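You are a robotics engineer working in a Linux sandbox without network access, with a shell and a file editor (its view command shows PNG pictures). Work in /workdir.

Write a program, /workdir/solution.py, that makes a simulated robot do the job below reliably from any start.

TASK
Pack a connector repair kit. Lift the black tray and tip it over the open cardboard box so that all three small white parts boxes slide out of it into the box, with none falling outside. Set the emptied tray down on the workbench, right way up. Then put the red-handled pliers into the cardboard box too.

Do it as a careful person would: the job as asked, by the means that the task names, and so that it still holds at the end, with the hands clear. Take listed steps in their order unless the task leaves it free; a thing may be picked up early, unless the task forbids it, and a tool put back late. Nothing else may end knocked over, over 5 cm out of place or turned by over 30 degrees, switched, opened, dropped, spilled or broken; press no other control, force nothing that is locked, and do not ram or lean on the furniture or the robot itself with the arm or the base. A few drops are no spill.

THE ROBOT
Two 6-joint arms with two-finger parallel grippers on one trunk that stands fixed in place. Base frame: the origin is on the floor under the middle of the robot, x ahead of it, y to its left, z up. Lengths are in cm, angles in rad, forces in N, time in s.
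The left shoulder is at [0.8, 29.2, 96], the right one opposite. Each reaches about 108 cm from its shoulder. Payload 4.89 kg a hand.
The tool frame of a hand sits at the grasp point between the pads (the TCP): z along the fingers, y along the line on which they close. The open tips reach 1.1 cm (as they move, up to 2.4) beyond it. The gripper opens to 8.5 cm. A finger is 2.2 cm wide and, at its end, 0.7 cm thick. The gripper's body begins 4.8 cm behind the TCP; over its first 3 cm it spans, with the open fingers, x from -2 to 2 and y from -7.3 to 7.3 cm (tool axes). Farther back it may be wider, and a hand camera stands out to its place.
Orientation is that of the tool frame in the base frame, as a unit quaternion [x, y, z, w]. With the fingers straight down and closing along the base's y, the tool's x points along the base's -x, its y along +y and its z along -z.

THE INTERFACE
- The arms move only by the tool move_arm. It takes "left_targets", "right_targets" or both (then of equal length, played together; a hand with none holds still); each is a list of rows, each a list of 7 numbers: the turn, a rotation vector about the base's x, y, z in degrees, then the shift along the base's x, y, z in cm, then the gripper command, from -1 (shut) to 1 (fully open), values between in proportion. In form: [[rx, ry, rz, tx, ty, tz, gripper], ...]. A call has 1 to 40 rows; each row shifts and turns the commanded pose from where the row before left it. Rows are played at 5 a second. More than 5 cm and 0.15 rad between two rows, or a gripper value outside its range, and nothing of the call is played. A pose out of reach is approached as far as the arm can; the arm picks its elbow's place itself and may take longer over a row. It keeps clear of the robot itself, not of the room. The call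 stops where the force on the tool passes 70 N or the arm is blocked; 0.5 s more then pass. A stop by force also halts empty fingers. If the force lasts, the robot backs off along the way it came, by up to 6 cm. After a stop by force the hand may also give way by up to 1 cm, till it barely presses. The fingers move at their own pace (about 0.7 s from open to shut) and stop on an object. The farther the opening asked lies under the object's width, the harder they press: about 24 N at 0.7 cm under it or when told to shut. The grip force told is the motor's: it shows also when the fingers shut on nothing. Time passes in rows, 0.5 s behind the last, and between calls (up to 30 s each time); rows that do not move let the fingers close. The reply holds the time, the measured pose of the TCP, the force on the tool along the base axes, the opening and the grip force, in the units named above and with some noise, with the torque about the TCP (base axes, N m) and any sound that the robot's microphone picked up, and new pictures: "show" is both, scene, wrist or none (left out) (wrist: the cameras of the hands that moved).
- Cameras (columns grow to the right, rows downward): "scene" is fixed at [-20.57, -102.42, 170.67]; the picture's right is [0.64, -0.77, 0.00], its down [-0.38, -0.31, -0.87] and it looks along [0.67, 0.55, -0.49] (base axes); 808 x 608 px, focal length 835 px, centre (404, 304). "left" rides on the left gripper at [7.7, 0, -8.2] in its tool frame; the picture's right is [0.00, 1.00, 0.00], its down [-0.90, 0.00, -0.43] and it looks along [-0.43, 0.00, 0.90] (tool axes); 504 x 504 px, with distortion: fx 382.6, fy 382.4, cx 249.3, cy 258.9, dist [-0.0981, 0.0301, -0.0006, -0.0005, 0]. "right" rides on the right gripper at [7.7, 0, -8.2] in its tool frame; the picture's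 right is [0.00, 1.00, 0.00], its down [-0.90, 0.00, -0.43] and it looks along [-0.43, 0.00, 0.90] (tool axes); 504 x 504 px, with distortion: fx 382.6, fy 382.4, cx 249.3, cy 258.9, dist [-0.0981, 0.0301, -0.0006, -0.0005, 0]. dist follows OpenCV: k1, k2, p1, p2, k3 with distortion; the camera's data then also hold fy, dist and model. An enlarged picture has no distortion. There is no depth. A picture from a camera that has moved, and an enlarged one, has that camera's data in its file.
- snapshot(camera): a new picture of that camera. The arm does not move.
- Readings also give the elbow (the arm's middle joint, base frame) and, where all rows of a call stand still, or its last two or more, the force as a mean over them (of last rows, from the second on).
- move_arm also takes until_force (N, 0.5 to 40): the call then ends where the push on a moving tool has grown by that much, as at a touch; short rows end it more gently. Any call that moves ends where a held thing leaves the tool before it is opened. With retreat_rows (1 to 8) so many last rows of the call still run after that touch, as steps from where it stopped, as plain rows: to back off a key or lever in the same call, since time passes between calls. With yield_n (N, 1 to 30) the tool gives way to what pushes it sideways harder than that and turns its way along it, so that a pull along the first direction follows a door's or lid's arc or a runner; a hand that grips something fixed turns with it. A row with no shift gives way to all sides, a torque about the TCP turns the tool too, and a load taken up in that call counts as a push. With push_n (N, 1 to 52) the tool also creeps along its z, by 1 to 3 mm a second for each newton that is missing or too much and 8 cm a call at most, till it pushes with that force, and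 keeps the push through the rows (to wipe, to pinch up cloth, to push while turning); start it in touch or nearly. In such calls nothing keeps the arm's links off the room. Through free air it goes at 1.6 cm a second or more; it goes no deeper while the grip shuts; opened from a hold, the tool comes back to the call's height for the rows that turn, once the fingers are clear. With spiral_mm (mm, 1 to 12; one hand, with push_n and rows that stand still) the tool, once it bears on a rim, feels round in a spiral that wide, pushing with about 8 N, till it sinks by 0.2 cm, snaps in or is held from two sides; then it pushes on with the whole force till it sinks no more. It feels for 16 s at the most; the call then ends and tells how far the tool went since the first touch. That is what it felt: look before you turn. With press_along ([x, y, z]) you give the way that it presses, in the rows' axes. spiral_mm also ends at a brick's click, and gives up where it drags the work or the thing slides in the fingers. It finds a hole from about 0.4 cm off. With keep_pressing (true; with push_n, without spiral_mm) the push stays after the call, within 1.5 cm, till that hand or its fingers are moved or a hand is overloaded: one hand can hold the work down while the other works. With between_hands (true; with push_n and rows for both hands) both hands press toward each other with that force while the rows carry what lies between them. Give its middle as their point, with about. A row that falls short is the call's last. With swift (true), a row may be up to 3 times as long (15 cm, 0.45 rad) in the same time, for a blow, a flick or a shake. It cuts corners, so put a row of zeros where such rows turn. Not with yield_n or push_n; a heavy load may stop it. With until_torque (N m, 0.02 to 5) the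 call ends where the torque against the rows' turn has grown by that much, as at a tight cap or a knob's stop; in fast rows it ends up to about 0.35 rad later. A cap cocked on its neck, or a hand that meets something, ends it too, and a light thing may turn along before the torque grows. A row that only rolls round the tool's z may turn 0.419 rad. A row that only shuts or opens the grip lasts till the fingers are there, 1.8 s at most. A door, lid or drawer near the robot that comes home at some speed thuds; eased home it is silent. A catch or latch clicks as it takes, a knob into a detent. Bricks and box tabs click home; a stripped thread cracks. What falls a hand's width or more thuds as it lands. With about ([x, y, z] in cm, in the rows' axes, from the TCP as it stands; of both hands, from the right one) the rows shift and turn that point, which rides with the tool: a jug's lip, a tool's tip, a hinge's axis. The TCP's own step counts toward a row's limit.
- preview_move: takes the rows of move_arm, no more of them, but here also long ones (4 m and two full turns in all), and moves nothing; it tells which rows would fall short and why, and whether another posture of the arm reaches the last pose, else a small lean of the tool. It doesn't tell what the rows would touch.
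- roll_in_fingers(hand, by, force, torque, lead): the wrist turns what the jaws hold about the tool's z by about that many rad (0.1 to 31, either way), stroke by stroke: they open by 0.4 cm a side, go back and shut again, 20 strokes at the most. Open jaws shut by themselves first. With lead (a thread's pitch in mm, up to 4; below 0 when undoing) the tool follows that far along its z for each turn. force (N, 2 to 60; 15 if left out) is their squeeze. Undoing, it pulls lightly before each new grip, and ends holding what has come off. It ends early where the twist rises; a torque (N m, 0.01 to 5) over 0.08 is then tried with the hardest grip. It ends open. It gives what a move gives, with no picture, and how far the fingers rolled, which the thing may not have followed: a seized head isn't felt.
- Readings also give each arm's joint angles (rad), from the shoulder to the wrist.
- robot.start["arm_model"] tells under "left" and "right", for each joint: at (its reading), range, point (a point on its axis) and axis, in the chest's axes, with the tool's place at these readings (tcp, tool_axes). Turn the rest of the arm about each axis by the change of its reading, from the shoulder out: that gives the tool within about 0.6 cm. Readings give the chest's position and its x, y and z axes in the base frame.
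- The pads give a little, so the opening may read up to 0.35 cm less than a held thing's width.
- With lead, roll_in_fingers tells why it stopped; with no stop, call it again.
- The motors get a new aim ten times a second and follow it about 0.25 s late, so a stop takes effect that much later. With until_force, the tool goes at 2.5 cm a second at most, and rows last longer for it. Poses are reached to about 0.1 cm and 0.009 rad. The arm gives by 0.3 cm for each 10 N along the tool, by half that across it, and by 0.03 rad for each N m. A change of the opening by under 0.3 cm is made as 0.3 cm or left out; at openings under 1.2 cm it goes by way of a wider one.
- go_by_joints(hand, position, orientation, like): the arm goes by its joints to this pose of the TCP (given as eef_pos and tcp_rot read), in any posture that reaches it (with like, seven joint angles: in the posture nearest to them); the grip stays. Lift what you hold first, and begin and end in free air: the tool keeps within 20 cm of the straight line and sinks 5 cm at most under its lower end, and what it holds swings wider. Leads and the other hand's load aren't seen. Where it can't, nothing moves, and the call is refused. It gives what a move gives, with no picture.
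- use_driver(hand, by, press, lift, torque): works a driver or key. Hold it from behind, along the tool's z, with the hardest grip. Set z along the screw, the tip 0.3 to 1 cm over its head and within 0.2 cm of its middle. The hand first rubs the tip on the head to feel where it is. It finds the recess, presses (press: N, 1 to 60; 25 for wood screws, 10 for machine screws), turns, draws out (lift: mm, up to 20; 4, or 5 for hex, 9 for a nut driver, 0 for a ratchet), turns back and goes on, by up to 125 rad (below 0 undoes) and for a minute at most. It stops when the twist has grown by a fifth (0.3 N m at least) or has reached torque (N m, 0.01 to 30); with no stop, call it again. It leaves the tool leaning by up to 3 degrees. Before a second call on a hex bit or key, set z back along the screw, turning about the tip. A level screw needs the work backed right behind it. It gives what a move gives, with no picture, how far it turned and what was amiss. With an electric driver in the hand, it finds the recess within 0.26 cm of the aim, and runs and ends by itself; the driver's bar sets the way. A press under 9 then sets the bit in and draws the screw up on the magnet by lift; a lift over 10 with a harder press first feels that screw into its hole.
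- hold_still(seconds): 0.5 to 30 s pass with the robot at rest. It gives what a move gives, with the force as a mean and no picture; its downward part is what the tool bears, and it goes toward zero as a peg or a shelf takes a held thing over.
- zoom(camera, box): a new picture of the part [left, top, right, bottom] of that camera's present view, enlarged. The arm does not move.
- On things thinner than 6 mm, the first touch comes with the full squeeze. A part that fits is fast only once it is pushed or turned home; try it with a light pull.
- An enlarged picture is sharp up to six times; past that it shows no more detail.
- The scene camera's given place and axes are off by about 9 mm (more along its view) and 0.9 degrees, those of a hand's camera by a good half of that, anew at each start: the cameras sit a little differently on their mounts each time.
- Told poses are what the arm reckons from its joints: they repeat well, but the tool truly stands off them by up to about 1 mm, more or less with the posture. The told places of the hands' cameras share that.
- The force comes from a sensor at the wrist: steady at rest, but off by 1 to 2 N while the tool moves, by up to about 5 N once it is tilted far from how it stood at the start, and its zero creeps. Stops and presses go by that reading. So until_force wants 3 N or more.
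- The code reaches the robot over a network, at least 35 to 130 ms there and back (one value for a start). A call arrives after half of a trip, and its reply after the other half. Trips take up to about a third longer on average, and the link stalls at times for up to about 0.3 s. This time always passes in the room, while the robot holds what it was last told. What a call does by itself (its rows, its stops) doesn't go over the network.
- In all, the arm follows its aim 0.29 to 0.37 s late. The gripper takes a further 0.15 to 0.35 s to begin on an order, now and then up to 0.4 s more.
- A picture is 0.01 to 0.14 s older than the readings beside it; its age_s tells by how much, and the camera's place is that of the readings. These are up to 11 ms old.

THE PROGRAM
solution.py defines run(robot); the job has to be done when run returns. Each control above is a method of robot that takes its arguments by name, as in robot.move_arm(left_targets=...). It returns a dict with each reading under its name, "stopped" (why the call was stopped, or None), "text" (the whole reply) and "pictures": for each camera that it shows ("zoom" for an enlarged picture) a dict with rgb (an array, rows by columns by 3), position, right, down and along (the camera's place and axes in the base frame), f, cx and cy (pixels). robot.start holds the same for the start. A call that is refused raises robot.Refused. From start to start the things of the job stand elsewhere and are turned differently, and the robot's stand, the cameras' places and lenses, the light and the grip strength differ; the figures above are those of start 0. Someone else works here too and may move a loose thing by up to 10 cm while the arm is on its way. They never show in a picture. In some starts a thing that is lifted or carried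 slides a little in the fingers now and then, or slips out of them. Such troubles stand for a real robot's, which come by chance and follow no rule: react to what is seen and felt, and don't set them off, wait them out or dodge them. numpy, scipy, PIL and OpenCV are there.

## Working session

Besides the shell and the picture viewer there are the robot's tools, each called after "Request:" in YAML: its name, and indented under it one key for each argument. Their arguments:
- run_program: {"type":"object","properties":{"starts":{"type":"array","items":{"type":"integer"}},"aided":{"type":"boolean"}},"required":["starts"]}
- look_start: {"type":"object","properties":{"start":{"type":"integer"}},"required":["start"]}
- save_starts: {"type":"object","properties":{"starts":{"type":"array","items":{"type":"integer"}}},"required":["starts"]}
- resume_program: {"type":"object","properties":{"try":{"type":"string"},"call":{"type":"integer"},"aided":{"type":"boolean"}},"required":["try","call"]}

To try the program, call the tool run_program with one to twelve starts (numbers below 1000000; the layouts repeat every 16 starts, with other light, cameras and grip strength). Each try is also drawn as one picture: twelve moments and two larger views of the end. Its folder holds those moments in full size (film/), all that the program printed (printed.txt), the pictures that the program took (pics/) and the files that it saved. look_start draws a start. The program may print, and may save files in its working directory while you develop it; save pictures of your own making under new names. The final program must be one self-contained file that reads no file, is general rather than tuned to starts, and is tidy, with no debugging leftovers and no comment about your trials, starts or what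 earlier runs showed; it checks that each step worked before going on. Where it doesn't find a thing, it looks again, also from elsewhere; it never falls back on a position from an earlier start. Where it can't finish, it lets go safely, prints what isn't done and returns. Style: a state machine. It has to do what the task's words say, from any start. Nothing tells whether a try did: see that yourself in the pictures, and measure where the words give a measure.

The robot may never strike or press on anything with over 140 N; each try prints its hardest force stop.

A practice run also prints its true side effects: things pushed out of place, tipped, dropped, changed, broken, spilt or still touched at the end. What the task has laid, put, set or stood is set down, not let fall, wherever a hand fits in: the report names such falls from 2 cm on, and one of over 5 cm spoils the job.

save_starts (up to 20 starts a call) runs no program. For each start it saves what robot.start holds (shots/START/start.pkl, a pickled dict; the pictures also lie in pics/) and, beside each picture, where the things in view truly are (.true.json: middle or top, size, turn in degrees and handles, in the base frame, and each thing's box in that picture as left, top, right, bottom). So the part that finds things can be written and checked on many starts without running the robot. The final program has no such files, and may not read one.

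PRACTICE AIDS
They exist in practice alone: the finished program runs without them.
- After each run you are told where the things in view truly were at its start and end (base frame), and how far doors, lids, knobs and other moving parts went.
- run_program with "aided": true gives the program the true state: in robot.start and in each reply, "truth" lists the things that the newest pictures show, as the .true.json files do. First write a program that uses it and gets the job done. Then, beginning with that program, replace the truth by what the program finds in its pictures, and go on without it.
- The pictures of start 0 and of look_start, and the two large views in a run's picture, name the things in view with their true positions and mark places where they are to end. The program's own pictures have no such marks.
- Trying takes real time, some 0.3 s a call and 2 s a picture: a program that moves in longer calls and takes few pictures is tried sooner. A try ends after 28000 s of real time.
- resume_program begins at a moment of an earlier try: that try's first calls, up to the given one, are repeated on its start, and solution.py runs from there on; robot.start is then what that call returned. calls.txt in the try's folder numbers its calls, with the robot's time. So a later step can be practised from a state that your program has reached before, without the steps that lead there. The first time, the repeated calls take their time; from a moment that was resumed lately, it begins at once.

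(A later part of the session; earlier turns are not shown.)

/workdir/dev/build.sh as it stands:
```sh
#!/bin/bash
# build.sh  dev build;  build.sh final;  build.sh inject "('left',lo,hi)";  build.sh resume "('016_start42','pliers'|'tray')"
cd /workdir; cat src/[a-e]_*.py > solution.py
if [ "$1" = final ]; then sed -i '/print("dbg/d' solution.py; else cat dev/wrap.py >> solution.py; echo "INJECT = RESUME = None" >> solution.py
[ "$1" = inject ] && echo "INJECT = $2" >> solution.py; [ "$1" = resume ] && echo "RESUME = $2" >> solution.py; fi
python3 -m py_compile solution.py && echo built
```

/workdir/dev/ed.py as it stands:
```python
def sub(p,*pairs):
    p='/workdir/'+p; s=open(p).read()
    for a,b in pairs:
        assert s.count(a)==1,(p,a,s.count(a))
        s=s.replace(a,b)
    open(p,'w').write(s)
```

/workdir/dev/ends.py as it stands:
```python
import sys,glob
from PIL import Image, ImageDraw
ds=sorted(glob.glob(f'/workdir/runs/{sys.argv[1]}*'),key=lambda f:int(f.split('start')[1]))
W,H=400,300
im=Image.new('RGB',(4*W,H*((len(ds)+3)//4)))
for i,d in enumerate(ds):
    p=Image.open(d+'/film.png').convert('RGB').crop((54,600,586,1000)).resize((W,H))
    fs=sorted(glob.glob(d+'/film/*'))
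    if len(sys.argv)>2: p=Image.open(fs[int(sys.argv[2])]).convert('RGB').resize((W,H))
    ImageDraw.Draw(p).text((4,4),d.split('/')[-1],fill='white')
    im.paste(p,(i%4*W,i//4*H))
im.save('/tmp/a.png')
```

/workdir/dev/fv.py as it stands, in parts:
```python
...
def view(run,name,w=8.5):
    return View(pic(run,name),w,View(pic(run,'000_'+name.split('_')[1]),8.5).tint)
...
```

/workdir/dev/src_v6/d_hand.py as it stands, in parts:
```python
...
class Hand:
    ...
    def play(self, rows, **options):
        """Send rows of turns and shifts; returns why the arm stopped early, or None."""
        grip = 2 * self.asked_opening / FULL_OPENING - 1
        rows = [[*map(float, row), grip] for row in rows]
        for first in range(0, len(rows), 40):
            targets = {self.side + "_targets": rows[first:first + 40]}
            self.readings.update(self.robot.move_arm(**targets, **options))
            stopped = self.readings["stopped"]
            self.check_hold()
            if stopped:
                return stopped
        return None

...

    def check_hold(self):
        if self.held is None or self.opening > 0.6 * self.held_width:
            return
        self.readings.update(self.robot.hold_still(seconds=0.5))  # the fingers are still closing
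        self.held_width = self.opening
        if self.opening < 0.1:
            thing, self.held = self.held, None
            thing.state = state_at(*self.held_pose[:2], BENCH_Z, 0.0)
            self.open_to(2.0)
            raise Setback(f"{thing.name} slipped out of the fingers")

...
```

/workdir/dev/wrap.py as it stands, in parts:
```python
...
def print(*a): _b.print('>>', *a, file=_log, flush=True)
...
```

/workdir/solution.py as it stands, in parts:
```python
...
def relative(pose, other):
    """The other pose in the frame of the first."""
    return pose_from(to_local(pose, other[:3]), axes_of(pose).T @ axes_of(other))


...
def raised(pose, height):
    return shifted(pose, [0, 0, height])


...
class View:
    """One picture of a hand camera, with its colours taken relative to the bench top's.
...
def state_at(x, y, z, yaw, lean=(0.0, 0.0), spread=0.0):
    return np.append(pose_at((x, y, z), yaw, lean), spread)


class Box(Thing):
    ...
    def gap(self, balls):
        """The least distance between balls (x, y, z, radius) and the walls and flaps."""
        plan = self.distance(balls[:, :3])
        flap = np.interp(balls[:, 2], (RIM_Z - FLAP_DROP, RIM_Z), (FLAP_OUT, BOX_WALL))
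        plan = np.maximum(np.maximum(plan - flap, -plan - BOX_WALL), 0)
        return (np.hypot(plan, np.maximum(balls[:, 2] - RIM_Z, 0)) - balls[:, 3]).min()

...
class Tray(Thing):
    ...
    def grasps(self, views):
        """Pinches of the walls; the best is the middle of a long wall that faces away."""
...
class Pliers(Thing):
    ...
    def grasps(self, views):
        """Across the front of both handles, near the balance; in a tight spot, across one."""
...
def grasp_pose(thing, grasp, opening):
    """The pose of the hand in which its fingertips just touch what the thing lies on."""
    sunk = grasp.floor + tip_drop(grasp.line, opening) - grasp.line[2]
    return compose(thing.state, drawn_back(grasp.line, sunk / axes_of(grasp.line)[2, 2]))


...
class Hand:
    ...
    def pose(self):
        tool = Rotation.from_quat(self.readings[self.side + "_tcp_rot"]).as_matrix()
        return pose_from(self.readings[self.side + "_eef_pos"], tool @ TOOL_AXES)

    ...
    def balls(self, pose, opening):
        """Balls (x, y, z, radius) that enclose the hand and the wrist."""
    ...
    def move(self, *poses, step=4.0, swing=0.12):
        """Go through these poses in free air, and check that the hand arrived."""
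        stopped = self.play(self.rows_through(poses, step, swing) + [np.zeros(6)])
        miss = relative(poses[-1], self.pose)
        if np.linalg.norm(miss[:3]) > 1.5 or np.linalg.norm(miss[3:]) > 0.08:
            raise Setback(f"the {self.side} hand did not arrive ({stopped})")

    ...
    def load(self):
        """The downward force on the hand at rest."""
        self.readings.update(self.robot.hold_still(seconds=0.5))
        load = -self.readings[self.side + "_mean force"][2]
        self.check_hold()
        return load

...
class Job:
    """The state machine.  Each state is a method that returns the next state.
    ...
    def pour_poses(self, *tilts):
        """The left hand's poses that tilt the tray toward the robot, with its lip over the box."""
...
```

View /workdir/runs/038_start256/film.png

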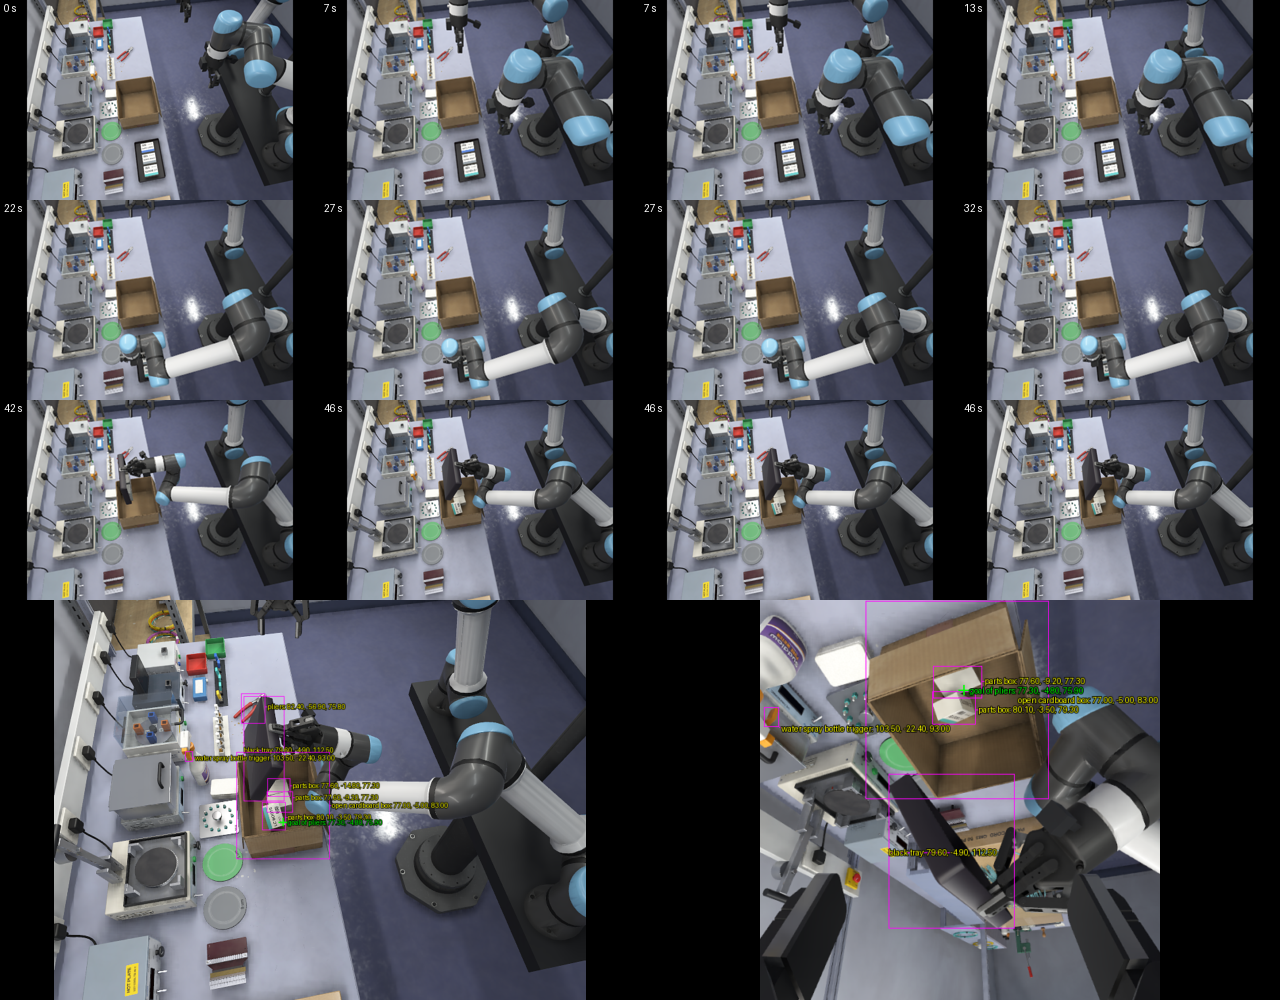

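View /workdir/runs/038_start256/pics/036_right.png

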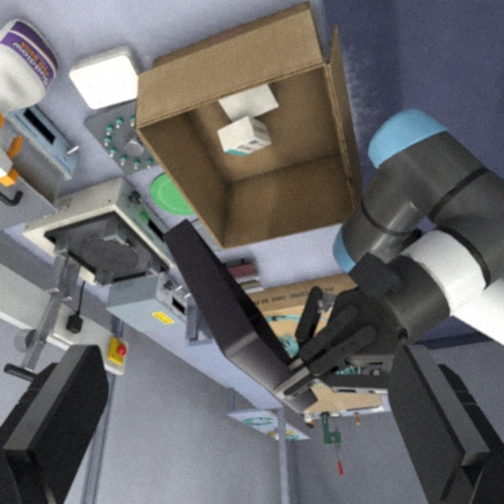

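```bash
cd /workdir && cat src/[a-e]_*.py > solution.py && cat >> solution.py <<'E'

import pickle
def run(robot):
    st = pickle.load(open('/workdir/shots/0/start.pkl', 'rb'))
    class R:
        Refused = robot.Refused
        start = {**robot.start, 'arm_model': st['arm_model'], 'pictures': st['pictures']}
        move_arm = staticmethod(robot.move_arm); hold_still = staticmethod(robot.hold_still); snapshot = staticmethod(robot.snapshot)
    j = Job(R); h = j.left
    h.asked_opening = 0.0; h.held = j.tray; h.held_width = 0.28
    j.box.state = state_at(77.2, -4.4, 75, np.pi / 2)
    j.tray.state = state_at(77, 30, 75, -np.pi / 2)
    g = min([g for g in j.tray.grasps([View(st['pictures']['left'], 8.5)]) if g.is_firm], key=lambda g: g.cost)
    h.hold = relative(j.tray.state, raised(grasp_pose(j.tray, g, 0.3), 0.2))
    for drop in (0, 1, 2, 3):
        h.move(*[raised(p, -drop) for p in j.pour_poses(88)], step=2.5, swing=0.08)
        h.move(*[raised(p, -drop) for p in j.pour_poses(108, 118)], swing=0.036)
        a = h.pose[:3].round(1)
        t1 = [(t["centre"], t["yaw"], t["tilt"]) for t in robot.snapshot(camera="right")["truth"] if "cardboard" in t["name"]]
        h.move(*[raised(p, -drop) for p in j.pour_poses(108, 90, 65)], step=3.0, swing=0.11)
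        print(drop, a, t1, [(t["centre"], t["yaw"], t["tilt"]) for t in robot.snapshot(camera="right")["truth"] if "cardboard" in t["name"]])
E
```

```text
(no output)
```

Request:
resume_program:
  try: "037_start256"
  call: 29
  aided: true

```text
start 256: the program ran to its end; ended at 83 s after 20 calls; force stops 0; side effects: black tray tipped; black tray is still touched; picture: runs/039_start256/film.png
truly, at the start (base frame, cm): black tray middle [77.0, 30.0, 76.5], turned -90.0 degrees; open cardboard box middle [78.7, -5.2, 83.0], turned -90.0 degrees; parts box middle [77.0, 36.5, 77.1], turned 0.0 degrees; parts box middle [77.0, 30.0, 77.1], turned 0.0 degrees; parts box middle [77.0, 23.5, 77.1], turned 0.0 degrees; workbench top [77.5, -27.0, 75.0], turned -90.0 degrees; pliers middle [82.4, -56.9, 75.8], turned -135.0 degrees
truly, at the end (base frame, cm): black tray middle [80.3, -4.5, 103.5], turned -90.0 degrees; open cardboard box middle [79.3, -6.7, 83.0], turned -92.0 degrees; parts box middle [82.3, -5.2, 79.3], turned -85.0 degrees; parts box middle [79.7, -10.9, 77.3], turned -175.0 degrees; parts box middle [79.6, -16.5, 77.3], turned -177.0 degrees; pliers middle [82.4, -56.9, 75.8], turned -135.0 degrees; water spray bottle trigger middle [103.5, -22.4, 93.0], turned to -0.0 degrees (shut 0.0, open 20.0); polishing jig middle [98.5, -7.5, 76.8], turned -90.0 degrees; sponge middle [95.5, -18.8, 76.6]; ferrule polisher time dial middle [104.8, 2.5, 78.7], turned to 0.0 degrees (shut 0.0, open 160.0); lapping pad middle [98.0, 8.0, 75.2], turned -70.0 degrees; water spray bottle middle [103.5, -25.5, 86.2], turned -90.0 degrees; ferrule polisher start button middle [105.6, 7.2, 79.2], slid to -0.0 (shut 0.0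, open 0.3); ultrasonic bath power switch middle [108.9, -10.8, 77.7], turned to -0.0 degrees (shut 0.0, open 48.0); ultrasonic bath lid middle [118.5, -18.0, 89.3], turned to -0.0 degrees (shut 0.0, open 97.0); polisher platen middle [115.0, 10.0, 84.2], turned to -0.0 degrees (shut 0.0, open 360.0)
truly, parts that move: water spray bottle trigger turns from 0 (shut) to 20 (open) degrees: -0 at the start, -0 to -0 on the way, -0 at the end; ferrule polisher time dial turns from 0 (shut) to 160 (open) degrees: 0 at the start, 0 to 0 on the way, 0 at the end; ferrule polisher start button slides from 0 (shut) to 3 (open) mm: -0 at the start, -0 to -0 on the way, -0 at the end; ultrasonic bath power switch turns from 0 (shut) to 48 (open) degrees: -0 at the start, -0 to -0 on the way, -0 at the end; ultrasonic bath lid turns from 0 (shut) to 97 (open) degrees: -0 at the start, -0 to -0 on the way, -0 at the end; polisher platen turns from 0 (shut) to 360 (open) degrees: -0 at the start, -0 to -0 on the way, -0 at the end
0 [ 73.3  -4.3 118.5] [([77.0, -5.0, 83.0], -90.0, 0)] [([77.0, -5.0, 83.0], -90.0, 0)]
1 [ 73.3  -4.4 117.5] [([77.0, -5.0, 83.0], -90.0, 0)] [([77.0, -5.0, 83.0], -90.0, 0)]
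2 [ 73.2  -4.4 116.8] [([77.8, -5.6, 82.9], -90.0, 0)] [([77.8, -5.6, 83.0], -90.0, 0)]
3 [ 73.2  -4.4 115.5] [([79.3, -6.7, 83.0], -92.0, 0)] [([79.3, -6.7, 83.0], -92.0, 0)]
```

```bash
cd /workdir && dev/build.sh final; cd dev; cat > gap.py <<'E'
from fv import *
import pickle
st=pickle.load(open('/workdir/shots/0/start.pkl','rb'))
class R: start=st; Refused=Exception
j=Job(R); v=view('037_start256','000_left')
for bx,by in ((73.7,-5.2),(83.7,-10.2),(78,-18),(70,3)):
  for yaw in (-30,-15,0,15,30):
    j.box.state=state_at(bx,by,75,np.pi/2+np.radians(yaw))
    j.tray.state=state_at(bx-1.7,30,75,-np.pi/2)
    g=min([g for g in j.tray.grasps([v]) if g.is_firm],key=lambda g:g.cost)
    h=j.left; h.held=j.tray; h.hold=relative(j.tray.state,grasp_pose(j.tray,g,0.3))
    print(bx,by,yaw,[round(float(j.box.gap(h.balls(p,0.3))),1) for p in j.pour_poses(88,100,104,108,113,118)])
E
python3 gap.py
```

```text
built
73.7 -5.2 -30 [13.2, 9.1, 7.8, 6.5, 6.0, 5.3]
73.7 -5.2 -15 [12.4, 8.0, 6.5, 5.1, 4.5, 3.8]
73.7 -5.2 0 [11.2, 6.3, 4.7, 3.0, 2.6, 2.3]
73.7 -5.2 15 [11.0, 6.3, 4.8, 3.4, 3.3, 3.2]
73.7 -5.2 30 [11.2, 7.2, 6.2, 5.2, 5.5, 5.6]
83.7 -10.2 -30 [13.2, 9.1, 7.8, 6.5, 6.0, 5.3]
83.7 -10.2 -15 [11.7, 7.1, 5.6, 4.0, 3.5, 2.9]
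83.7 -10.2 0 [11.1, 6.2, 4.6, 3.0, 2.7, 2.4]
83.7 -10.2 15 [11.1, 6.5, 5.1, 3.8, 3.8, 3.8]
83.7 -10.2 30 [11.1, 7.4, 6.6, 5.8, 6.2, 6.3]
78 -18 -30 [12.9, 8.8, 7.5, 6.1, 5.6, 4.9]
78 -18 -15 [11.5, 6.8, 5.2, 3.6, 3.1, 2.5]
78 -18 0 [11.0, 6.2, 4.6, 3.0, 2.8, 2.5]
78 -18 15 [11.1, 6.5, 5.1, 3.9, 4.0, 4.0]
78 -18 30 [11.1, 8.0, 7.5, 6.9, 7.3, 7.3]
70 3 -30 [13.2, 9.2, 7.8, 6.5, 6.0, 5.4]
70 3 -15 [13.0, 8.9, 7.5, 6.2, 5.6, 4.9]
70 3 0 [11.4, 6.6, 4.9, 3.3, 2.8, 2.3]
70 3 15 [11.0, 6.3, 4.7, 3.2, 3.0, 2.9]
70 3 30 [11.2, 6.9, 5.7, 4.6, 4.9, 5.0]
```

```bash
cd /workdir && cmp solution.py dev/solution_v6.py && echo same
```

```text
same
```

Request:
run_program:
  starts: [260,261,262,263,264,265,266,267,268,269,270,271]

```text
start 260: the program ran to its end; ended at 177 s after 102 calls; force stops 0; side effects: none; picture: runs/040_start260/film.png
truly, at the start (base frame, cm): black tray middle [72.0, 30.0, 76.5], turned -90.0 degrees; open cardboard box middle [73.7, -5.2, 83.0], turned -90.0 degrees; parts box middle [72.0, 36.5, 77.1], turned 0.0 degrees; parts box middle [72.0, 30.0, 77.1], turned 0.0 degrees; parts box middle [72.0, 23.5, 77.1], turned 0.0 degrees; workbench top [72.5, -27.0, 75.0], turned -90.0 degrees; pliers middle [77.2, -33.8, 75.8], turned -60.0 degrees
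truly, at the end (base frame, cm): black tray middle [72.2, 28.8, 76.5], turned -90.0 degrees; open cardboard box middle [73.3, -5.1, 83.0], turned -90.0 degrees; parts box middle [70.2, -0.8, 77.3], turned -165.0 degrees; parts box middle [71.6, -7.5, 77.3], turned -158.0 degrees; parts box middle [73.6, -13.8, 77.3], turned -155.0 degrees; workbench top [72.5, -27.0, 75.0], turned -90.0 degrees; pliers middle [71.4, -5.7, 79.9], turned -75.0 degrees
truly, parts that move: water spray bottle trigger turns from 0 (shut) to 20 (open) degrees: -0 at the start, -0 to -0 on the way, -0 at the end; ferrule polisher power switch turns from 0 (shut) to 48 (open) degrees: -0 at the start, -0 to -0 on the way, -0 at the end; ferrule polisher start button slides from 0 (shut) to 3 (open) mm: -0 at the start, -0 to -0 on the way, -0 at the end; ferrule polisher time dial turns from 0 (shut) to 160 (open) degrees: 0 at the start, 0 to 0 on the way, 0 at the end; temperature controller heat dial turns from 0 (shut) to 240 (open) degrees: 80 at the start, 80 to 80 on the way, 80 at the end; temperature controller heater switch turns from 0 (shut) to 48 (open) degrees: -0 at the start, -0 to -0 on the way, -0 at the end; temperature controller power switch turns from 0 (shut) to 48 (open) degrees: -0 at the start, -0 to -0 on the way, -0 at the end; polisher platen turns from 0 (shut) to 360 (open) degrees: -0 at the start, -0 to -0 on the way, -0 at the end
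grip_pliers: a close look did not show the pliers in the same place
grip_pliers: the pliers slipped out of the fingers
Done.

start 261: the program ran to its end; ended at 129 s after 74 calls; force stops 0; side effects: none; picture: runs/040_start261/film.png
truly, at the start (base frame, cm): black tray middle [77.0, 25.0, 76.5], turned -90.0 degrees; open cardboard box middle [78.7, -10.2, 83.0], turned -90.0 degrees; parts box middle [77.0, 31.5, 77.1], turned 0.0 degrees; parts box middle [77.0, 25.0, 77.1], turned 0.0 degrees; parts box middle [77.0, 18.5, 77.1], turned 0.0 degrees; workbench top [77.5, -32.0, 75.0], turned -90.0 degrees; pliers middle [85.8, -32.9, 75.8], turned 171.0 degrees
truly, at the end (base frame, cm): black tray middle [77.4, 24.0, 76.5], turned -90.0 degrees; open cardboard box middle [78.7, -10.2, 83.0], turned -90.0 degrees; parts box middle [74.7, -3.6, 77.3], turned 180.0 degrees; parts box middle [74.7, -10.1, 77.3], turned 179.0 degrees; parts box middle [75.9, -16.6, 77.3], turned 179.0 degrees; workbench top [77.5, -32.0, 75.0], turned -90.0 degrees; pliers middle [75.8, -9.7, 79.9], turned 88.0 degrees
truly, parts that move: water spray bottle trigger turns from 0 (shut) to 20 (open) degrees: -0 at the start, -0 to -0 on the way, -0 at the end; ferrule polisher power switch turns from 0 (shut) to 48 (open) degrees: -0 at the start, -0 to -0 on the way, -0 at the end; ferrule polisher start button slides from 0 (shut) to 3 (open) mm: -0 at the start, -0 to -0 on the way, -0 at the end; ferrule polisher time dial turns from 0 (shut) to 160 (open) degrees: 0 at the start, 0 to 0 on the way, 0 at the end; temperature controller heat dial turns from 0 (shut) to 240 (open) degrees: 80 at the start, 80 to 80 on the way, 80 at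 the end; temperature controller heater switch turns from 0 (shut) to 48 (open) degrees: -0 at the start, -0 to -0 on the way, -0 at the end; temperature controller power switch turns from 0 (shut) to 48 (open) degrees: -0 at the start, -0 to -0 on the way, -0 at the end; polisher platen turns from 0 (shut) to 360 (open) degrees: -0 at the start, -0 to -0 on the way, -0 at the end
Done.

start 262: the program ran to its end; ended at 128 s after 74 calls; force stops 0; side effects: none; picture: runs/040_start262/film.png
truly, at the start (base frame, cm): black tray middle [72.0, 35.0, 76.5], turned -90.0 degrees; open cardboard box middle [73.7, -0.2, 83.0], turned -90.0 degrees; parts box middle [72.0, 41.5, 77.1], turned 0.0 degrees; parts box middle [72.0, 35.0, 77.1], turned 0.0 degrees; parts box middle [72.0, 28.5, 77.1], turned 0.0 degrees; workbench top [72.5, -22.0, 75.0], turned -90.0 degrees; pliers middle [72.6, -38.7, 75.8], turned -74.0 degrees
truly, at the end (base frame, cm): black tray middle [71.8, 34.4, 76.5], turned -91.0 degrees; open cardboard box middle [73.7, -0.4, 83.0], turned -90.0 degrees; parts box middle [69.6, 5.4, 77.3], turned -179.0 degrees; parts box middle [69.9, -1.8, 77.3], turned -168.0 degrees; parts box middle [72.1, -7.7, 77.3], turned -166.0 degrees; workbench top [72.5, -22.0, 75.0], turned -90.0 degrees; pliers middle [70.0, -1.2, 79.9], turned -75.0 degrees
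truly, parts that move: water spray bottle trigger turns from 0 (shut) to 20 (open) degrees: -0 at the start, -0 to -0 on the way, -0 at the end; ferrule polisher power switch turns from 0 (shut) to 48 (open) degrees: -0 at the start, -0 to -0 on the way, -0 at the end; ferrule polisher start button slides from 0 (shut) to 3 (open) mm: -0 at the start, -0 to -0 on the way, -0 at the end; ferrule polisher time dial turns from 0 (shut) to 160 (open) degrees: 0 at the start, 0 to 0 on the way, 0 at the end; temperature controller heat dial turns from 0 (shut) to 240 (open) degrees: 80 at the start, 80 to 80 on the way, 80 at the end; temperature controller heater switch turns from 0 (shut) to 48 (open) degrees: -0 at the start, -0 to -0 on the way, -0 at the end; temperature controller power switch turns from 0 (shut) to 48 (open) degrees: -0 at the start, -0 to -0 on the way, -0 at the end; polisher platen turns from 0 (shut) to 360 (open) degrees: -0 at the start, -0 to -0 on the way, -0 at the end
Done.

start 263: the program ran to its end; ended at 129 s after 74 calls; force stops 0; side effects: none; picture: runs/040_start263/film.png
truly, at the start (base frame, cm): black tray middle [72.0, 30.0, 76.5], turned -90.0 degrees; open cardboard box middle [73.7, -5.2, 83.0], turned -90.0 degrees; parts box middle [72.0, 36.5, 77.1], turned 0.0 degrees; parts box middle [72.0, 30.0, 77.1], turned 0.0 degrees; parts box middle [72.0, 23.5, 77.1], turned 0.0 degrees; workbench top [72.5, -27.0, 75.0], turned -90.0 degrees; pliers middle [77.4, -34.2, 75.8], turned -177.0 degrees
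truly, at the end (base frame, cm): black tray middle [72.1, 29.6, 76.5], turned -90.0 degrees; open cardboard box middle [73.7, -5.1, 83.0], turned -90.0 degrees; parts box middle [71.9, 1.4, 77.3], turned -179.0 degrees; parts box middle [72.3, -4.3, 77.3], turned 178.0 degrees; parts box middle [70.1, -10.2, 77.3], turned -178.0 degrees; workbench top [72.5, -27.0, 75.0], turned -90.0 degrees; pliers middle [71.2, -4.6, 79.9], turned -104.0 degrees
truly, parts that move: water spray bottle trigger turns from 0 (shut) to 20 (open) degrees: -0 at the start, -0 to -0 on the way, -0 at the end; ferrule polisher power switch turns from 0 (shut) to 48 (open) degrees: -0 at the start, -0 to -0 on the way, -0 at the end; ferrule polisher start button slides from 0 (shut) to 3 (open) mm: -0 at the start, -0 to -0 on the way, -0 at the end; ferrule polisher time dial turns from 0 (shut) to 160 (open) degrees: 0 at the start, 0 to 0 on the way, 0 at the end; temperature controller heat dial turns from 0 (shut) to 240 (open) degrees: 80 at the start, 80 to 80 on the way, 80 at the end; temperature controller heater switch turns from 0 (shut) to 48 (open) degrees: -0 at the start, -0 to -0 on the way, -0 at the end; temperature controller power switch turns from 0 (shut) to 48 (open) degrees: -0 at the start, -0 to -0 on the way, -0 at the end; polisher platen turns from 0 (shut) to 360 (open) degrees: -0 at the start, -0 to -0 on the way, -0 at the end
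Done.

start 264: the program ran to its end; ended at 130 s after 74 calls; force stops 0; side effects: none; picture: runs/040_start264/film.png
truly, at the start (base frame, cm): black tray middle [77.0, 30.0, 76.5], turned -90.0 degrees; open cardboard box middle [78.7, -5.2, 83.0], turned -90.0 degrees; parts box middle [77.0, 36.5, 77.1], turned 0.0 degrees; parts box middle [77.0, 30.0, 77.1], turned 0.0 degrees; parts box middle [77.0, 23.5, 77.1], turned 0.0 degrees; workbench top [77.5, -27.0, 75.0], turned -90.0 degrees; pliers middle [80.6, -49.1, 75.8], turned 159.0 degrees
truly, at the end (base frame, cm): black tray middle [76.5, 30.8, 76.5], turned -90.0 degrees; open cardboard box middle [78.7, -5.3, 83.0], turned -90.0 degrees; parts box middle [76.9, 1.8, 77.3], turned 178.0 degrees; parts box middle [77.9, -6.8, 77.3], turned -174.0 degrees; parts box middle [77.5, -13.4, 77.3], turned -173.0 degrees; workbench top [77.5, -27.0, 75.0], turned -90.0 degrees; pliers middle [77.0, -4.5, 79.9], turned -89.0 degrees
truly, parts that move: ferrule polisher power switch turns from 0 (shut) to 48 (open) degrees: -0 at the start, -0 to -0 on the way, -0 at the end; ferrule polisher start button slides from 0 (shut) to 3 (open) mm: -0 at the start, -0 to -0 on the way, -0 at the end; temperature controller heat dial turns from 0 (shut) to 240 (open) degrees: 80 at the start, 80 to 80 on the way, 80 at the end; temperature controller heater switch turns from 0 (shut) to 48 (open) degrees: -0 at the start, -0 to -0 on the way, -0 at the end; temperature controller power switch turns from 0 (shut) to 48 (open) degrees: -0 at the start, -0 to -0 on the way, -0 at the end; ferrule polisher time dial turns from 0 (shut) to 160 (open) degrees: 0 at the start, 0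 to 0 on the way, 0 at the end; water spray bottle trigger turns from 0 (shut) to 20 (open) degrees: -0 at the start, -0 to -0 on the way, -0 at the end; ultrasonic bath power switch turns from 0 (shut) to 48 (open) degrees: -0 at the start, -0 to -0 on the way, -0 at the end
Done.

start 265: the program ran to its end; ended at 387 s after 247 calls; force stops 0; side effects: none; picture: runs/040_start265/film.png
truly, at the start (base frame, cm): black tray middle [77.0, 30.0, 76.5], turned -90.0 degrees; open cardboard box middle [78.7, -5.2, 83.0], turned -90.0 degrees; parts box middle [77.0, 36.5, 77.1], turned 0.0 degrees; parts box middle [77.0, 30.0, 77.1], turned 0.0 degrees; parts box middle [77.0, 23.5, 77.1], turned 0.0 degrees; workbench top [77.5, -27.0, 75.0], turned -90.0 degrees; pliers middle [79.7, -45.6, 75.8], turned -111.0 degrees
truly, at the end (base frame, cm): black tray middle [77.1, 30.2, 76.5], turned -89.0 degrees; open cardboard box middle [78.3, -5.1, 83.0], turned -90.0 degrees; parts box middle [75.4, 1.8, 77.3], turned 174.0 degrees; parts box middle [76.5, -4.4, 77.3], turned 180.0 degrees; parts box middle [76.6, -10.8, 77.3], turned 172.0 degrees; workbench top [77.5, -27.0, 75.0], turned -90.0 degrees; pliers middle [74.5, -2.9, 79.9], turned -91.0 degrees
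truly, parts that move: ferrule polisher power switch turns from 0 (shut) to 48 (open) degrees: -0 at the start, -0 to -0 on the way, -0 at the end; ferrule polisher start button slides from 0 (shut) to 3 (open) mm: -0 at the start, -0 to -0 on the way, -0 at the end; ferrule polisher time dial turns from 0 (shut) to 160 (open) degrees: 0 at the start, 0 to 0 on the way, 0 at the end; temperature controller heat dial turns from 0 (shut) to 240 (open) degrees: 80 at the start, 80 to 80 on the way, 80 at the end; temperature controller heater switch turns from 0 (shut) to 48 (open) degrees: -0 at the start, -0 to -0 on the way, -0 at the end; temperature controller power switch turns from 0 (shut) to 48 (open) degrees: -0 at the start, -0 to -0 on the way, -0 at the end; polisher platen turns from 0 (shut) to 360 (open) degrees: -0 at the start, -0 to -0 on the way, -0 at the end; water spray bottle trigger turns from 0 (shut) to 20 (open) degrees: -0 at the start, -0 to -0 on the way, -0 at the end
grip_tray: the tray slipped out of the fingers
set_tray_down: the tray slipped out of the fingers
grip_pliers: a close look did not show the pliers in the same place
grip_pliers: the pliers slipped out of the fingers
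grip_pliers: the pliers slipped out of the fingers
grip_pliers: the pliers slipped out of the fingers
grip_pliers: the pliers slipped out of the fingers
lay_pliers: the pliers slipped out of the fingers
lay_pliers: the right hand did not arrive (stopped in row 5 (right hand): the held thing left the tool; the commanded pose is now the measured one)
lay_pliers: the pliers slipped out of the fingers
Done.

start 266: the program ran to its end; ended at 186 s after 110 calls; force stops 0; side effects: none; picture: runs/040_start266/film.png
truly, at the start (base frame, cm): black tray middle [72.0, 30.0, 76.5], turned -90.0 degrees; open cardboard box middle [73.7, -5.2, 83.0], turned -90.0 degrees; parts box middle [72.0, 36.5, 77.1], turned 0.0 degrees; parts box middle [72.0, 30.0, 77.1], turned 0.0 degrees; parts box middle [72.0, 23.5, 77.1], turned 0.0 degrees; workbench top [72.5, -27.0, 75.0], turned -90.0 degrees; pliers middle [72.7, -30.9, 75.8], turned -4.0 degrees
truly, at the end (base frame, cm): black tray middle [71.9, 30.4, 76.5], turned -90.0 degrees; open cardboard box middle [74.0, -5.2, 83.0], turned -90.0 degrees; parts box middle [71.7, 1.5, 77.3], turned 180.0 degrees; parts box middle [71.7, -5.2, 77.3], turned -180.0 degrees; parts box middle [71.6, -11.5, 77.3], turned -179.0 degrees; workbench top [72.5, -27.0, 75.0], turned -90.0 degrees; pliers middle [71.2, -5.0, 79.9], turned 89.0 degrees
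truly, parts that move: water spray bottle trigger turns from 0 (shut) to 20 (open) degrees: -0 at the start, -0 to -0 on the way, -0 at the end; ferrule polisher power switch turns from 0 (shut) to 48 (open) degrees: -0 at the start, -0 to -0 on the way, -0 at the end; ferrule polisher start button slides from 0 (shut) to 3 (open) mm: -0 at the start, -0 to -0 on the way, -0 at the end; temperature controller heat dial turns from 0 (shut) to 240 (open) degrees: 80 at the start, 80 to 80 on the way, 80 at the end; temperature controller heater switch turns from 0 (shut) to 48 (open) degrees: -0 at the start, -0 to -0 on the way, -0 at the end; temperature controller power switch turns from 0 (shut) to 48 (open) degrees: -0 at the start, -0 to -0 on the way, -0 at the end; ferrule polisher time dial turns from 0 (shut) to 160 (open) degrees: 0 at the start, 0 to 0 on the way, 0 at the end; polisher platen turns from 0 (shut) to 360 (open) degrees: -0 at the start, -0 to -0 on the way, -0 at the end
set_tray_down: the tray slipped out of the fingers
lay_pliers: the pliers slipped out of the fingers
Done.

start 267: the program ran to its end; ended at 130 s after 75 calls; force stops 0; side effects: none; picture: runs/040_start267/film.png
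truly, at the start (base frame, cm): black tray middle [82.0, 25.0, 76.5], turned -90.0 degrees; open cardboard box middle [83.7, -10.2, 83.0], turned -90.0 degrees; parts box middle [82.0, 31.5, 77.1], turned 0.0 degrees; parts box middle [82.0, 25.0, 77.1], turned 0.0 degrees; parts box middle [82.0, 18.5, 77.1], turned 0.0 degrees; workbench top [82.5, -32.0, 75.0], turned -90.0 degrees; pliers middle [75.5, -33.4, 75.8], turned -28.0 degrees
truly, at the end (base frame, cm): black tray middle [82.4, 24.8, 76.5], turned -90.0 degrees; open cardboard box middle [83.8, -10.3, 83.0], turned -90.0 degrees; parts box middle [79.8, -4.8, 77.3], turned -180.0 degrees; parts box middle [80.9, -10.9, 77.3], turned -176.0 degrees; parts box middle [81.6, -16.5, 77.3], turned -176.0 degrees; workbench top [82.5, -32.0, 75.0], turned -90.0 degrees; pliers middle [79.7, -11.0, 79.9], turned -75.0 degrees
truly, parts that move: ferrule polisher power switch turns from 0 (shut) to 48 (open) degrees: -0 at the start, -0 to -0 on the way, -0 at the end; ferrule polisher start button slides from 0 (shut) to 3 (open) mm: -0 at the start, -0 to -0 on the way, -0 at the end; temperature controller heat dial turns from 0 (shut) to 240 (open) degrees: 80 at the start, 80 to 80 on the way, 80 at the end; temperature controller heater switch turns from 0 (shut) to 48 (open) degrees: -0 at the start, -0 to -0 on the way, -0 at the end; temperature controller power switch turns from 0 (shut) to 48 (open) degrees: -0 at the start, -0 to -0 on the way, -0 at the end; ferrule polisher time dial turns from 0 (shut) to 160 (open) degrees: 0 at the start, 0 to 0 on the way, 0 at the end; water spray bottle trigger turns from 0 (shut) to 20 (open) degrees: -0 at the start, -0 to -0 on the way, -0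 at the end; ultrasonic bath power switch turns from 0 (shut) to 48 (open) degrees: -0 at the start, -0 to -0 on the way, -0 at the end
Done.

start 268: the program ran to its end; ended at 252 s after 152 calls; force stops 0; side effects: none; picture: runs/040_start268/film.png
truly, at the start (base frame, cm): black tray middle [82.0, 25.0, 76.5], turned -90.0 degrees; open cardboard box middle [83.7, -10.2, 83.0], turned -90.0 degrees; parts box middle [82.0, 31.5, 77.1], turned 0.0 degrees; parts box middle [82.0, 25.0, 77.1], turned 0.0 degrees; parts box middle [82.0, 18.5, 77.1], turned 0.0 degrees; workbench top [82.5, -32.0, 75.0], turned -90.0 degrees; pliers middle [83.8, -61.8, 75.8], turned 171.0 degrees
truly, at the end (base frame, cm): black tray middle [82.0, 25.5, 76.5], turned -91.0 degrees; open cardboard box middle [83.7, -10.6, 83.0], turned -90.0 degrees; parts box middle [81.3, -4.2, 77.3], turned -180.0 degrees; parts box middle [81.4, -10.7, 77.3], turned -179.0 degrees; parts box middle [81.3, -17.7, 77.3], turned -176.0 degrees; workbench top [82.5, -32.0, 75.0], turned -90.0 degrees; pliers middle [83.2, -10.6, 79.9], turned 90.0 degrees
truly, parts that move: ferrule polisher power switch turns from 0 (shut) to 48 (open) degrees: -0 at the start, -0 to -0 on the way, -0 at the end; ferrule polisher start button slides from 0 (shut) to 3 (open) mm: -0 at the start, -0 to -0 on the way, -0 at the end; temperature controller heat dial turns from 0 (shut) to 240 (open) degrees: 80 at the start, 80 to 80 on the way, 80 at the end; temperature controller heater switch turns from 0 (shut) to 48 (open) degrees: -0 at the start, -0 to -0 on the way, -0 at the end; temperature controller power switch turns from 0 (shut) to 48 (open) degrees: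 -0 at the start, -0 to -0 on the way, -0 at the end; ferrule polisher time dial turns from 0 (shut) to 160 (open) degrees: 0 at the start, 0 to 0 on the way, 0 at the end; polisher platen turns from 0 (shut) to 360 (open) degrees: -0 at the start, -0 to -0 on the way, -0 at the end; water spray bottle trigger turns from 0 (shut) to 20 (open) degrees: -0 at the start, -0 to -0 on the way, -0 at the end
set_tray_down: the tray slipped out of the fingers
grip_tray: a close look did not show the tray in the same place
lay_pliers: the pliers slipped out of the fingers
lay_pliers: the pliers slipped out of the fingers
grip_pliers: the pliers slipped out of the fingers
Done.

start 269: the program ran to its end; ended at 150 s after 85 calls; force stops 0; side effects: none; picture: runs/040_start269/film.png
truly, at the start (base frame, cm): black tray middle [72.0, 35.0, 76.5], turned -90.0 degrees; open cardboard box middle [73.7, -0.2, 83.0], turned -90.0 degrees; parts box middle [72.0, 41.5, 77.1], turned 0.0 degrees; parts box middle [72.0, 35.0, 77.1], turned 0.0 degrees; parts box middle [72.0, 28.5, 77.1], turned 0.0 degrees; workbench top [72.5, -22.0, 75.0], turned -90.0 degrees; pliers middle [80.9, -46.5, 75.8], turned 98.0 degrees
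truly, at the end (base frame, cm): black tray middle [71.8, 35.7, 76.5], turned -90.0 degrees; open cardboard box middle [73.7, -0.3, 83.0], turned -90.0 degrees; parts box middle [71.0, 5.9, 77.3], turned 180.0 degrees; parts box middle [72.6, 0.0, 77.3], turned 179.0 degrees; parts box middle [74.0, -10.0, 77.3], turned 172.0 degrees; workbench top [72.5, -22.0, 75.0], turned -90.0 degrees; pliers middle [72.9, -0.4, 79.9], turned 92.0 degrees
truly, parts that move: water spray bottle trigger turns from 0 (shut) to 20 (open) degrees: -0 at the start, -0 to -0 on the way, -0 at the end; ferrule polisher power switch turns from 0 (shut) to 48 (open) degrees: -0 at the start, -0 to -0 on the way, -0 at the end; ferrule polisher start button slides from 0 (shut) to 3 (open) mm: -0 at the start, -0 to -0 on the way, -0 at the end; temperature controller heat dial turns from 0 (shut) to 240 (open) degrees: 80 at the start, 80 to 80 on the way, 80 at the end; temperature controller heater switch turns from 0 (shut) to 48 (open) degrees: -0 at the start, -0 to -0 on the way, -0 at the end; temperature controller power switch turns from 0 (shut) to 48 (open) degrees: -0 at the start, -0 to -0 on the way, -0 at the end; ferrule polisher time dial turns from 0 (shut) to 160 (open) degrees: 0 at the start, 0 to 0 on the way, 0 at the end; polisher platen turns from 0 (shut) to 360 (open) degrees: -0 at the start, -0 to -0 on the way, -0 at the end
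grip_pliers: a close look did not show the pliers in the same place
Done.

start 270: the program ran to its end; ended at 131 s after 74 calls; force stops 0; side effects: none; picture: runs/040_start270/film.png
truly, at the start (base frame, cm): black tray middle [72.0, 30.0, 76.5], turned -90.0 degrees; open cardboard box middle [73.7, -5.2, 83.0], turned -90.0 degrees; parts box middle [72.0, 36.5, 77.1], turned 0.0 degrees; parts box middle [72.0, 30.0, 77.1], turned 0.0 degrees; parts box middle [72.0, 23.5, 77.1], turned 0.0 degrees; workbench top [72.5, -27.0, 75.0], turned -90.0 degrees; pliers middle [67.7, -55.4, 75.8], turned -58.0 degrees
truly, at the end (base frame, cm): black tray middle [72.0, 29.8, 76.5], turned -90.0 degrees; open cardboard box middle [73.4, -5.2, 83.0], turned -90.0 degrees; parts box middle [71.9, 4.2, 77.3], turned 172.0 degrees; parts box middle [72.6, -3.9, 77.3], turned 170.0 degrees; parts box middle [72.8, -10.6, 77.3], turned 163.0 degrees; workbench top [72.5, -27.0, 75.0], turned -90.0 degrees; pliers middle [72.0, -5.2, 79.9], turned -74.0 degrees
truly, parts that move: water spray bottle trigger turns from 0 (shut) to 20 (open) degrees: -0 at the start, -0 to -0 on the way, -0 at the end; ferrule polisher power switch turns from 0 (shut) to 48 (open) degrees: -0 at the start, -0 to -0 on the way, -0 at the end; ferrule polisher start button slides from 0 (shut) to 3 (open) mm: -0 at the start, -0 to -0 on the way, -0 at the end; ferrule polisher time dial turns from 0 (shut) to 160 (open) degrees: 0 at the start, 0 to 0 on the way, 0 at the end; temperature controller heat dial turns from 0 (shut) to 240 (open) degrees: 80 at the start, 80 to 80 on the way, 80 at the end; temperature controller heater switch turns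 from 0 (shut) to 48 (open) degrees: -0 at the start, -0 to -0 on the way, -0 at the end; temperature controller power switch turns from 0 (shut) to 48 (open) degrees: -0 at the start, -0 to -0 on the way, -0 at the end; polisher platen turns from 0 (shut) to 360 (open) degrees: -0 at the start, -0 to -0 on the way, -0 at the end
Done.

start 271: the program ran to its end; ended at 163 s after 91 calls; force stops 0; side effects: none; picture: runs/040_start271/film.png
truly, at the start (base frame, cm): black tray middle [72.0, 30.0, 76.5], turned -90.0 degrees; open cardboard box middle [73.7, -5.2, 83.0], turned -90.0 degrees; parts box middle [72.0, 36.5, 77.1], turned 0.0 degrees; parts box middle [72.0, 30.0, 77.1], turned 0.0 degrees; parts box middle [72.0, 23.5, 77.1], turned 0.0 degrees; workbench top [72.5, -27.0, 75.0], turned -90.0 degrees; pliers middle [70.3, -31.0, 75.8], turned 117.0 degrees
truly, at the end (base frame, cm): black tray middle [71.9, 29.2, 76.5], turned -90.0 degrees; open cardboard box middle [73.4, -5.3, 83.0], turned -90.0 degrees; parts box middle [72.2, 1.6, 77.3], turned -176.0 degrees; parts box middle [72.2, -5.0, 77.3], turned -165.0 degrees; parts box middle [71.2, -12.0, 77.3], turned -174.0 degrees; workbench top [72.5, -27.0, 75.0], turned -90.0 degrees; pliers middle [72.9, -4.4, 79.9], turned 89.0 degrees
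truly, parts that move: water spray bottle trigger turns from 0 (shut) to 20 (open) degrees: -0 at the start, -0 to -0 on the way, -0 at the end; ferrule polisher power switch turns from 0 (shut) to 48 (open) degrees: -0 at the start, -0 to -0 on the way, -0 at the end; ferrule polisher start button slides from 0 (shut) to 3 (open) mm: -0 at the start, -0 to -0 on the way, -0 at the end; ferrule polisher time dial turns from 0 (shut) to 160 (open) degrees: 0 at the start, 0 to 0 on the way, 0 at the end; temperature controller heat dial turns from 0 (shut) to 240 (open) degrees: 80 at the start, 80 to 80 on the way, 80 at the end; temperature controller heater switch turns from 0 (shut) to 48 (open) degrees: -0 at the start, -0 to -0 on the way, -0 at the end; temperature controller power switch turns from 0 (shut) to 48 (open) degrees: -0 at the start, -0 to -0 on the way, -0 at the end; ultrasonic bath power switch turns from 0 (shut) to 48 (open) degrees: -0 at the start, -0 to -0 on the way, -0 at the end
grip_pliers: the pliers slipped out of the fingers
Done.
```

```bash
cd /workdir; sed -n 184,228p runs/040_start265/calls.txt | tr '\n' ';'; python3 dev/ends.py 040 11
```

```text
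184 282.4 s move_arm;185 285.2 s move_arm;186 286.3 s move_arm;187 287.4 s hold_still;188 289.7 s move_arm;189 291.2 s move_arm;190 292.3 s hold_still;191 294.1 s move_arm;192 295.2 s hold_still;193 296.7 s move_arm;194 298.2 s move_arm;195 299.9 s move_arm;196 300.0 s snapshot;197 301.7 s move_arm;198 301.8 s snapshot;199 305.1 s move_arm;200 305.1 s snapshot;201 305.3 s snapshot;202 306.9 s move_arm;203 309.6 s move_arm;204 310.7 s move_arm;205 311.8 s hold_still;206 313.9 s move_arm;207 315.5 s move_arm;208 316.6 s hold_still;209 318.1 s move_arm;210 323.0 s move_arm;211 324.1 s hold_still;212 325.8 s move_arm;213 327.1 s move_arm;214 330.9 s move_arm;215 331.0 s snapshot;216 332.5 s move_arm;217 332.6 s snapshot;218 337.4 s move_arm;219 337.5 s snapshot;220 340.1 s move_arm;221 340.2 s snapshot;222 341.9 s move_arm;223 342.0 s snapshot;224 345.3 s move_arm;225 345.4 s snapshot;226 345.6 s snapshot;227 347.1 s move_arm;228 349.9 s move_arm;
```

View /tmp/a.png

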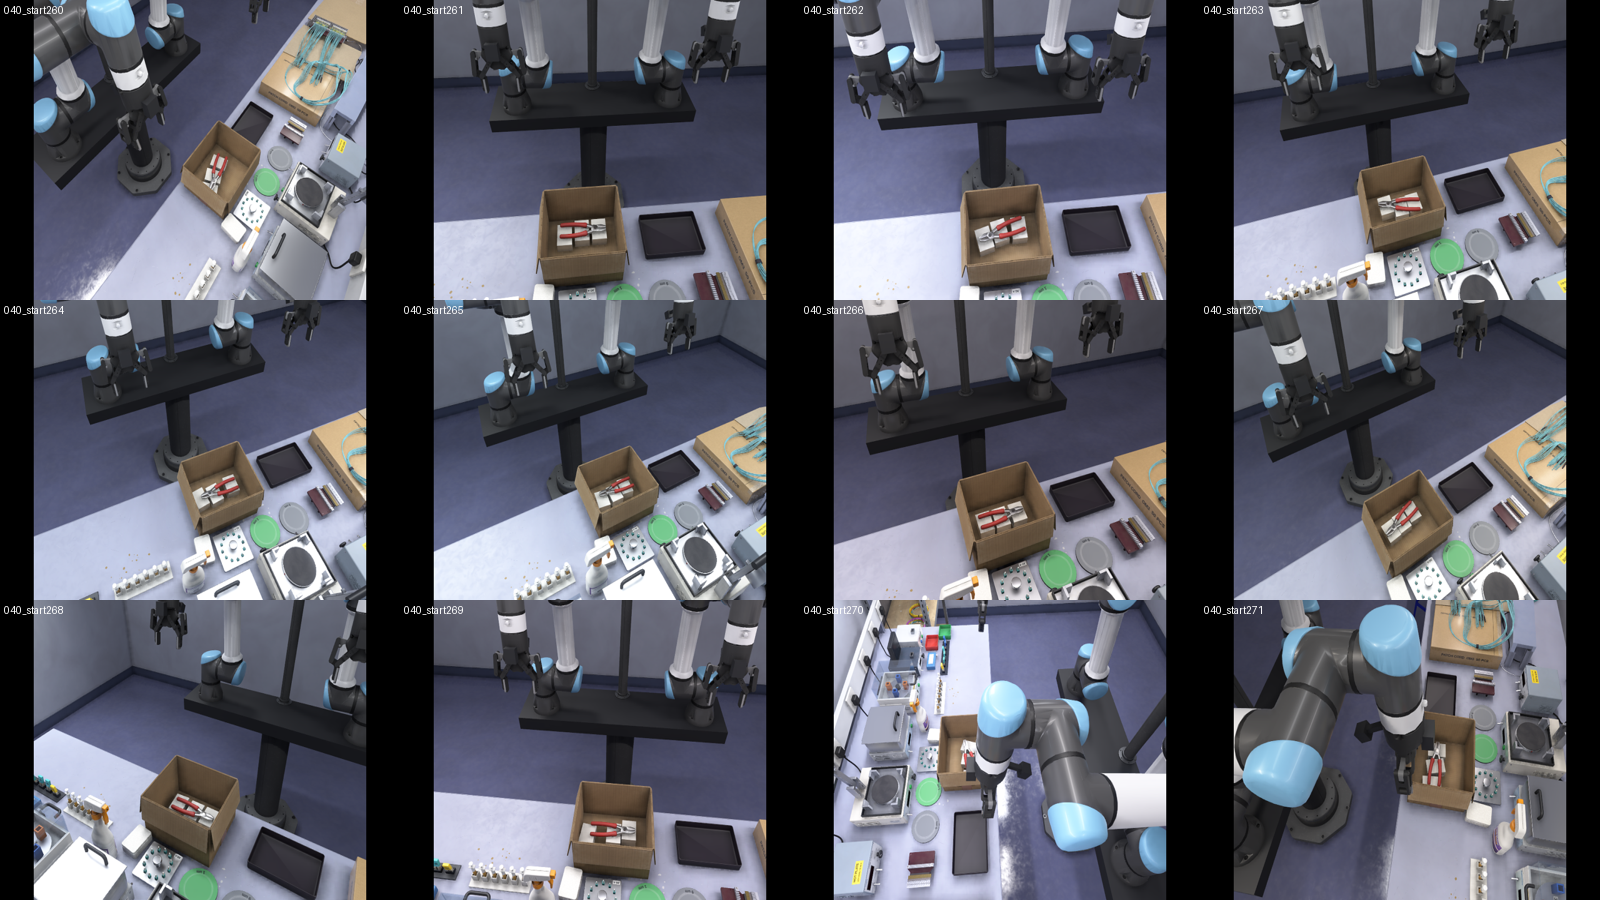

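```bash
cd /workdir/dev && python3 - <<'E'
from ed import sub
sub('src/d_hand.py',
('''            self.check_hold()
            if stopped:
''','''            self.check_hold(in_doubt="left the tool" in (stopped or ""))
            if stopped:
'''),
('''    def check_hold(self):
        if self.held is None or self.opening > 0.6 * self.held_width:
            return
''','''    def check_hold(self, in_doubt=False):
        if self.held is None or (self.opening > 0.6 * self.held_width and not in_doubt):
            return
'''))
E
cd /workdir; dev/build.sh final; diff dev/solution_v6.py solution.py; cp -r src dev/src_v7; cp solution.py dev/solution_v7.py
```

```text
built
653c653
<             self.check_hold()
---
>             self.check_hold(in_doubt="left the tool" in (stopped or ""))
702,703c702,703
<     def check_hold(self):
<         if self.held is None or self.opening > 0.6 * self.held_width:
---
>     def check_hold(self, in_doubt=False):
>         if self.held is None or (self.opening > 0.6 * self.held_width and not in_doubt):
```

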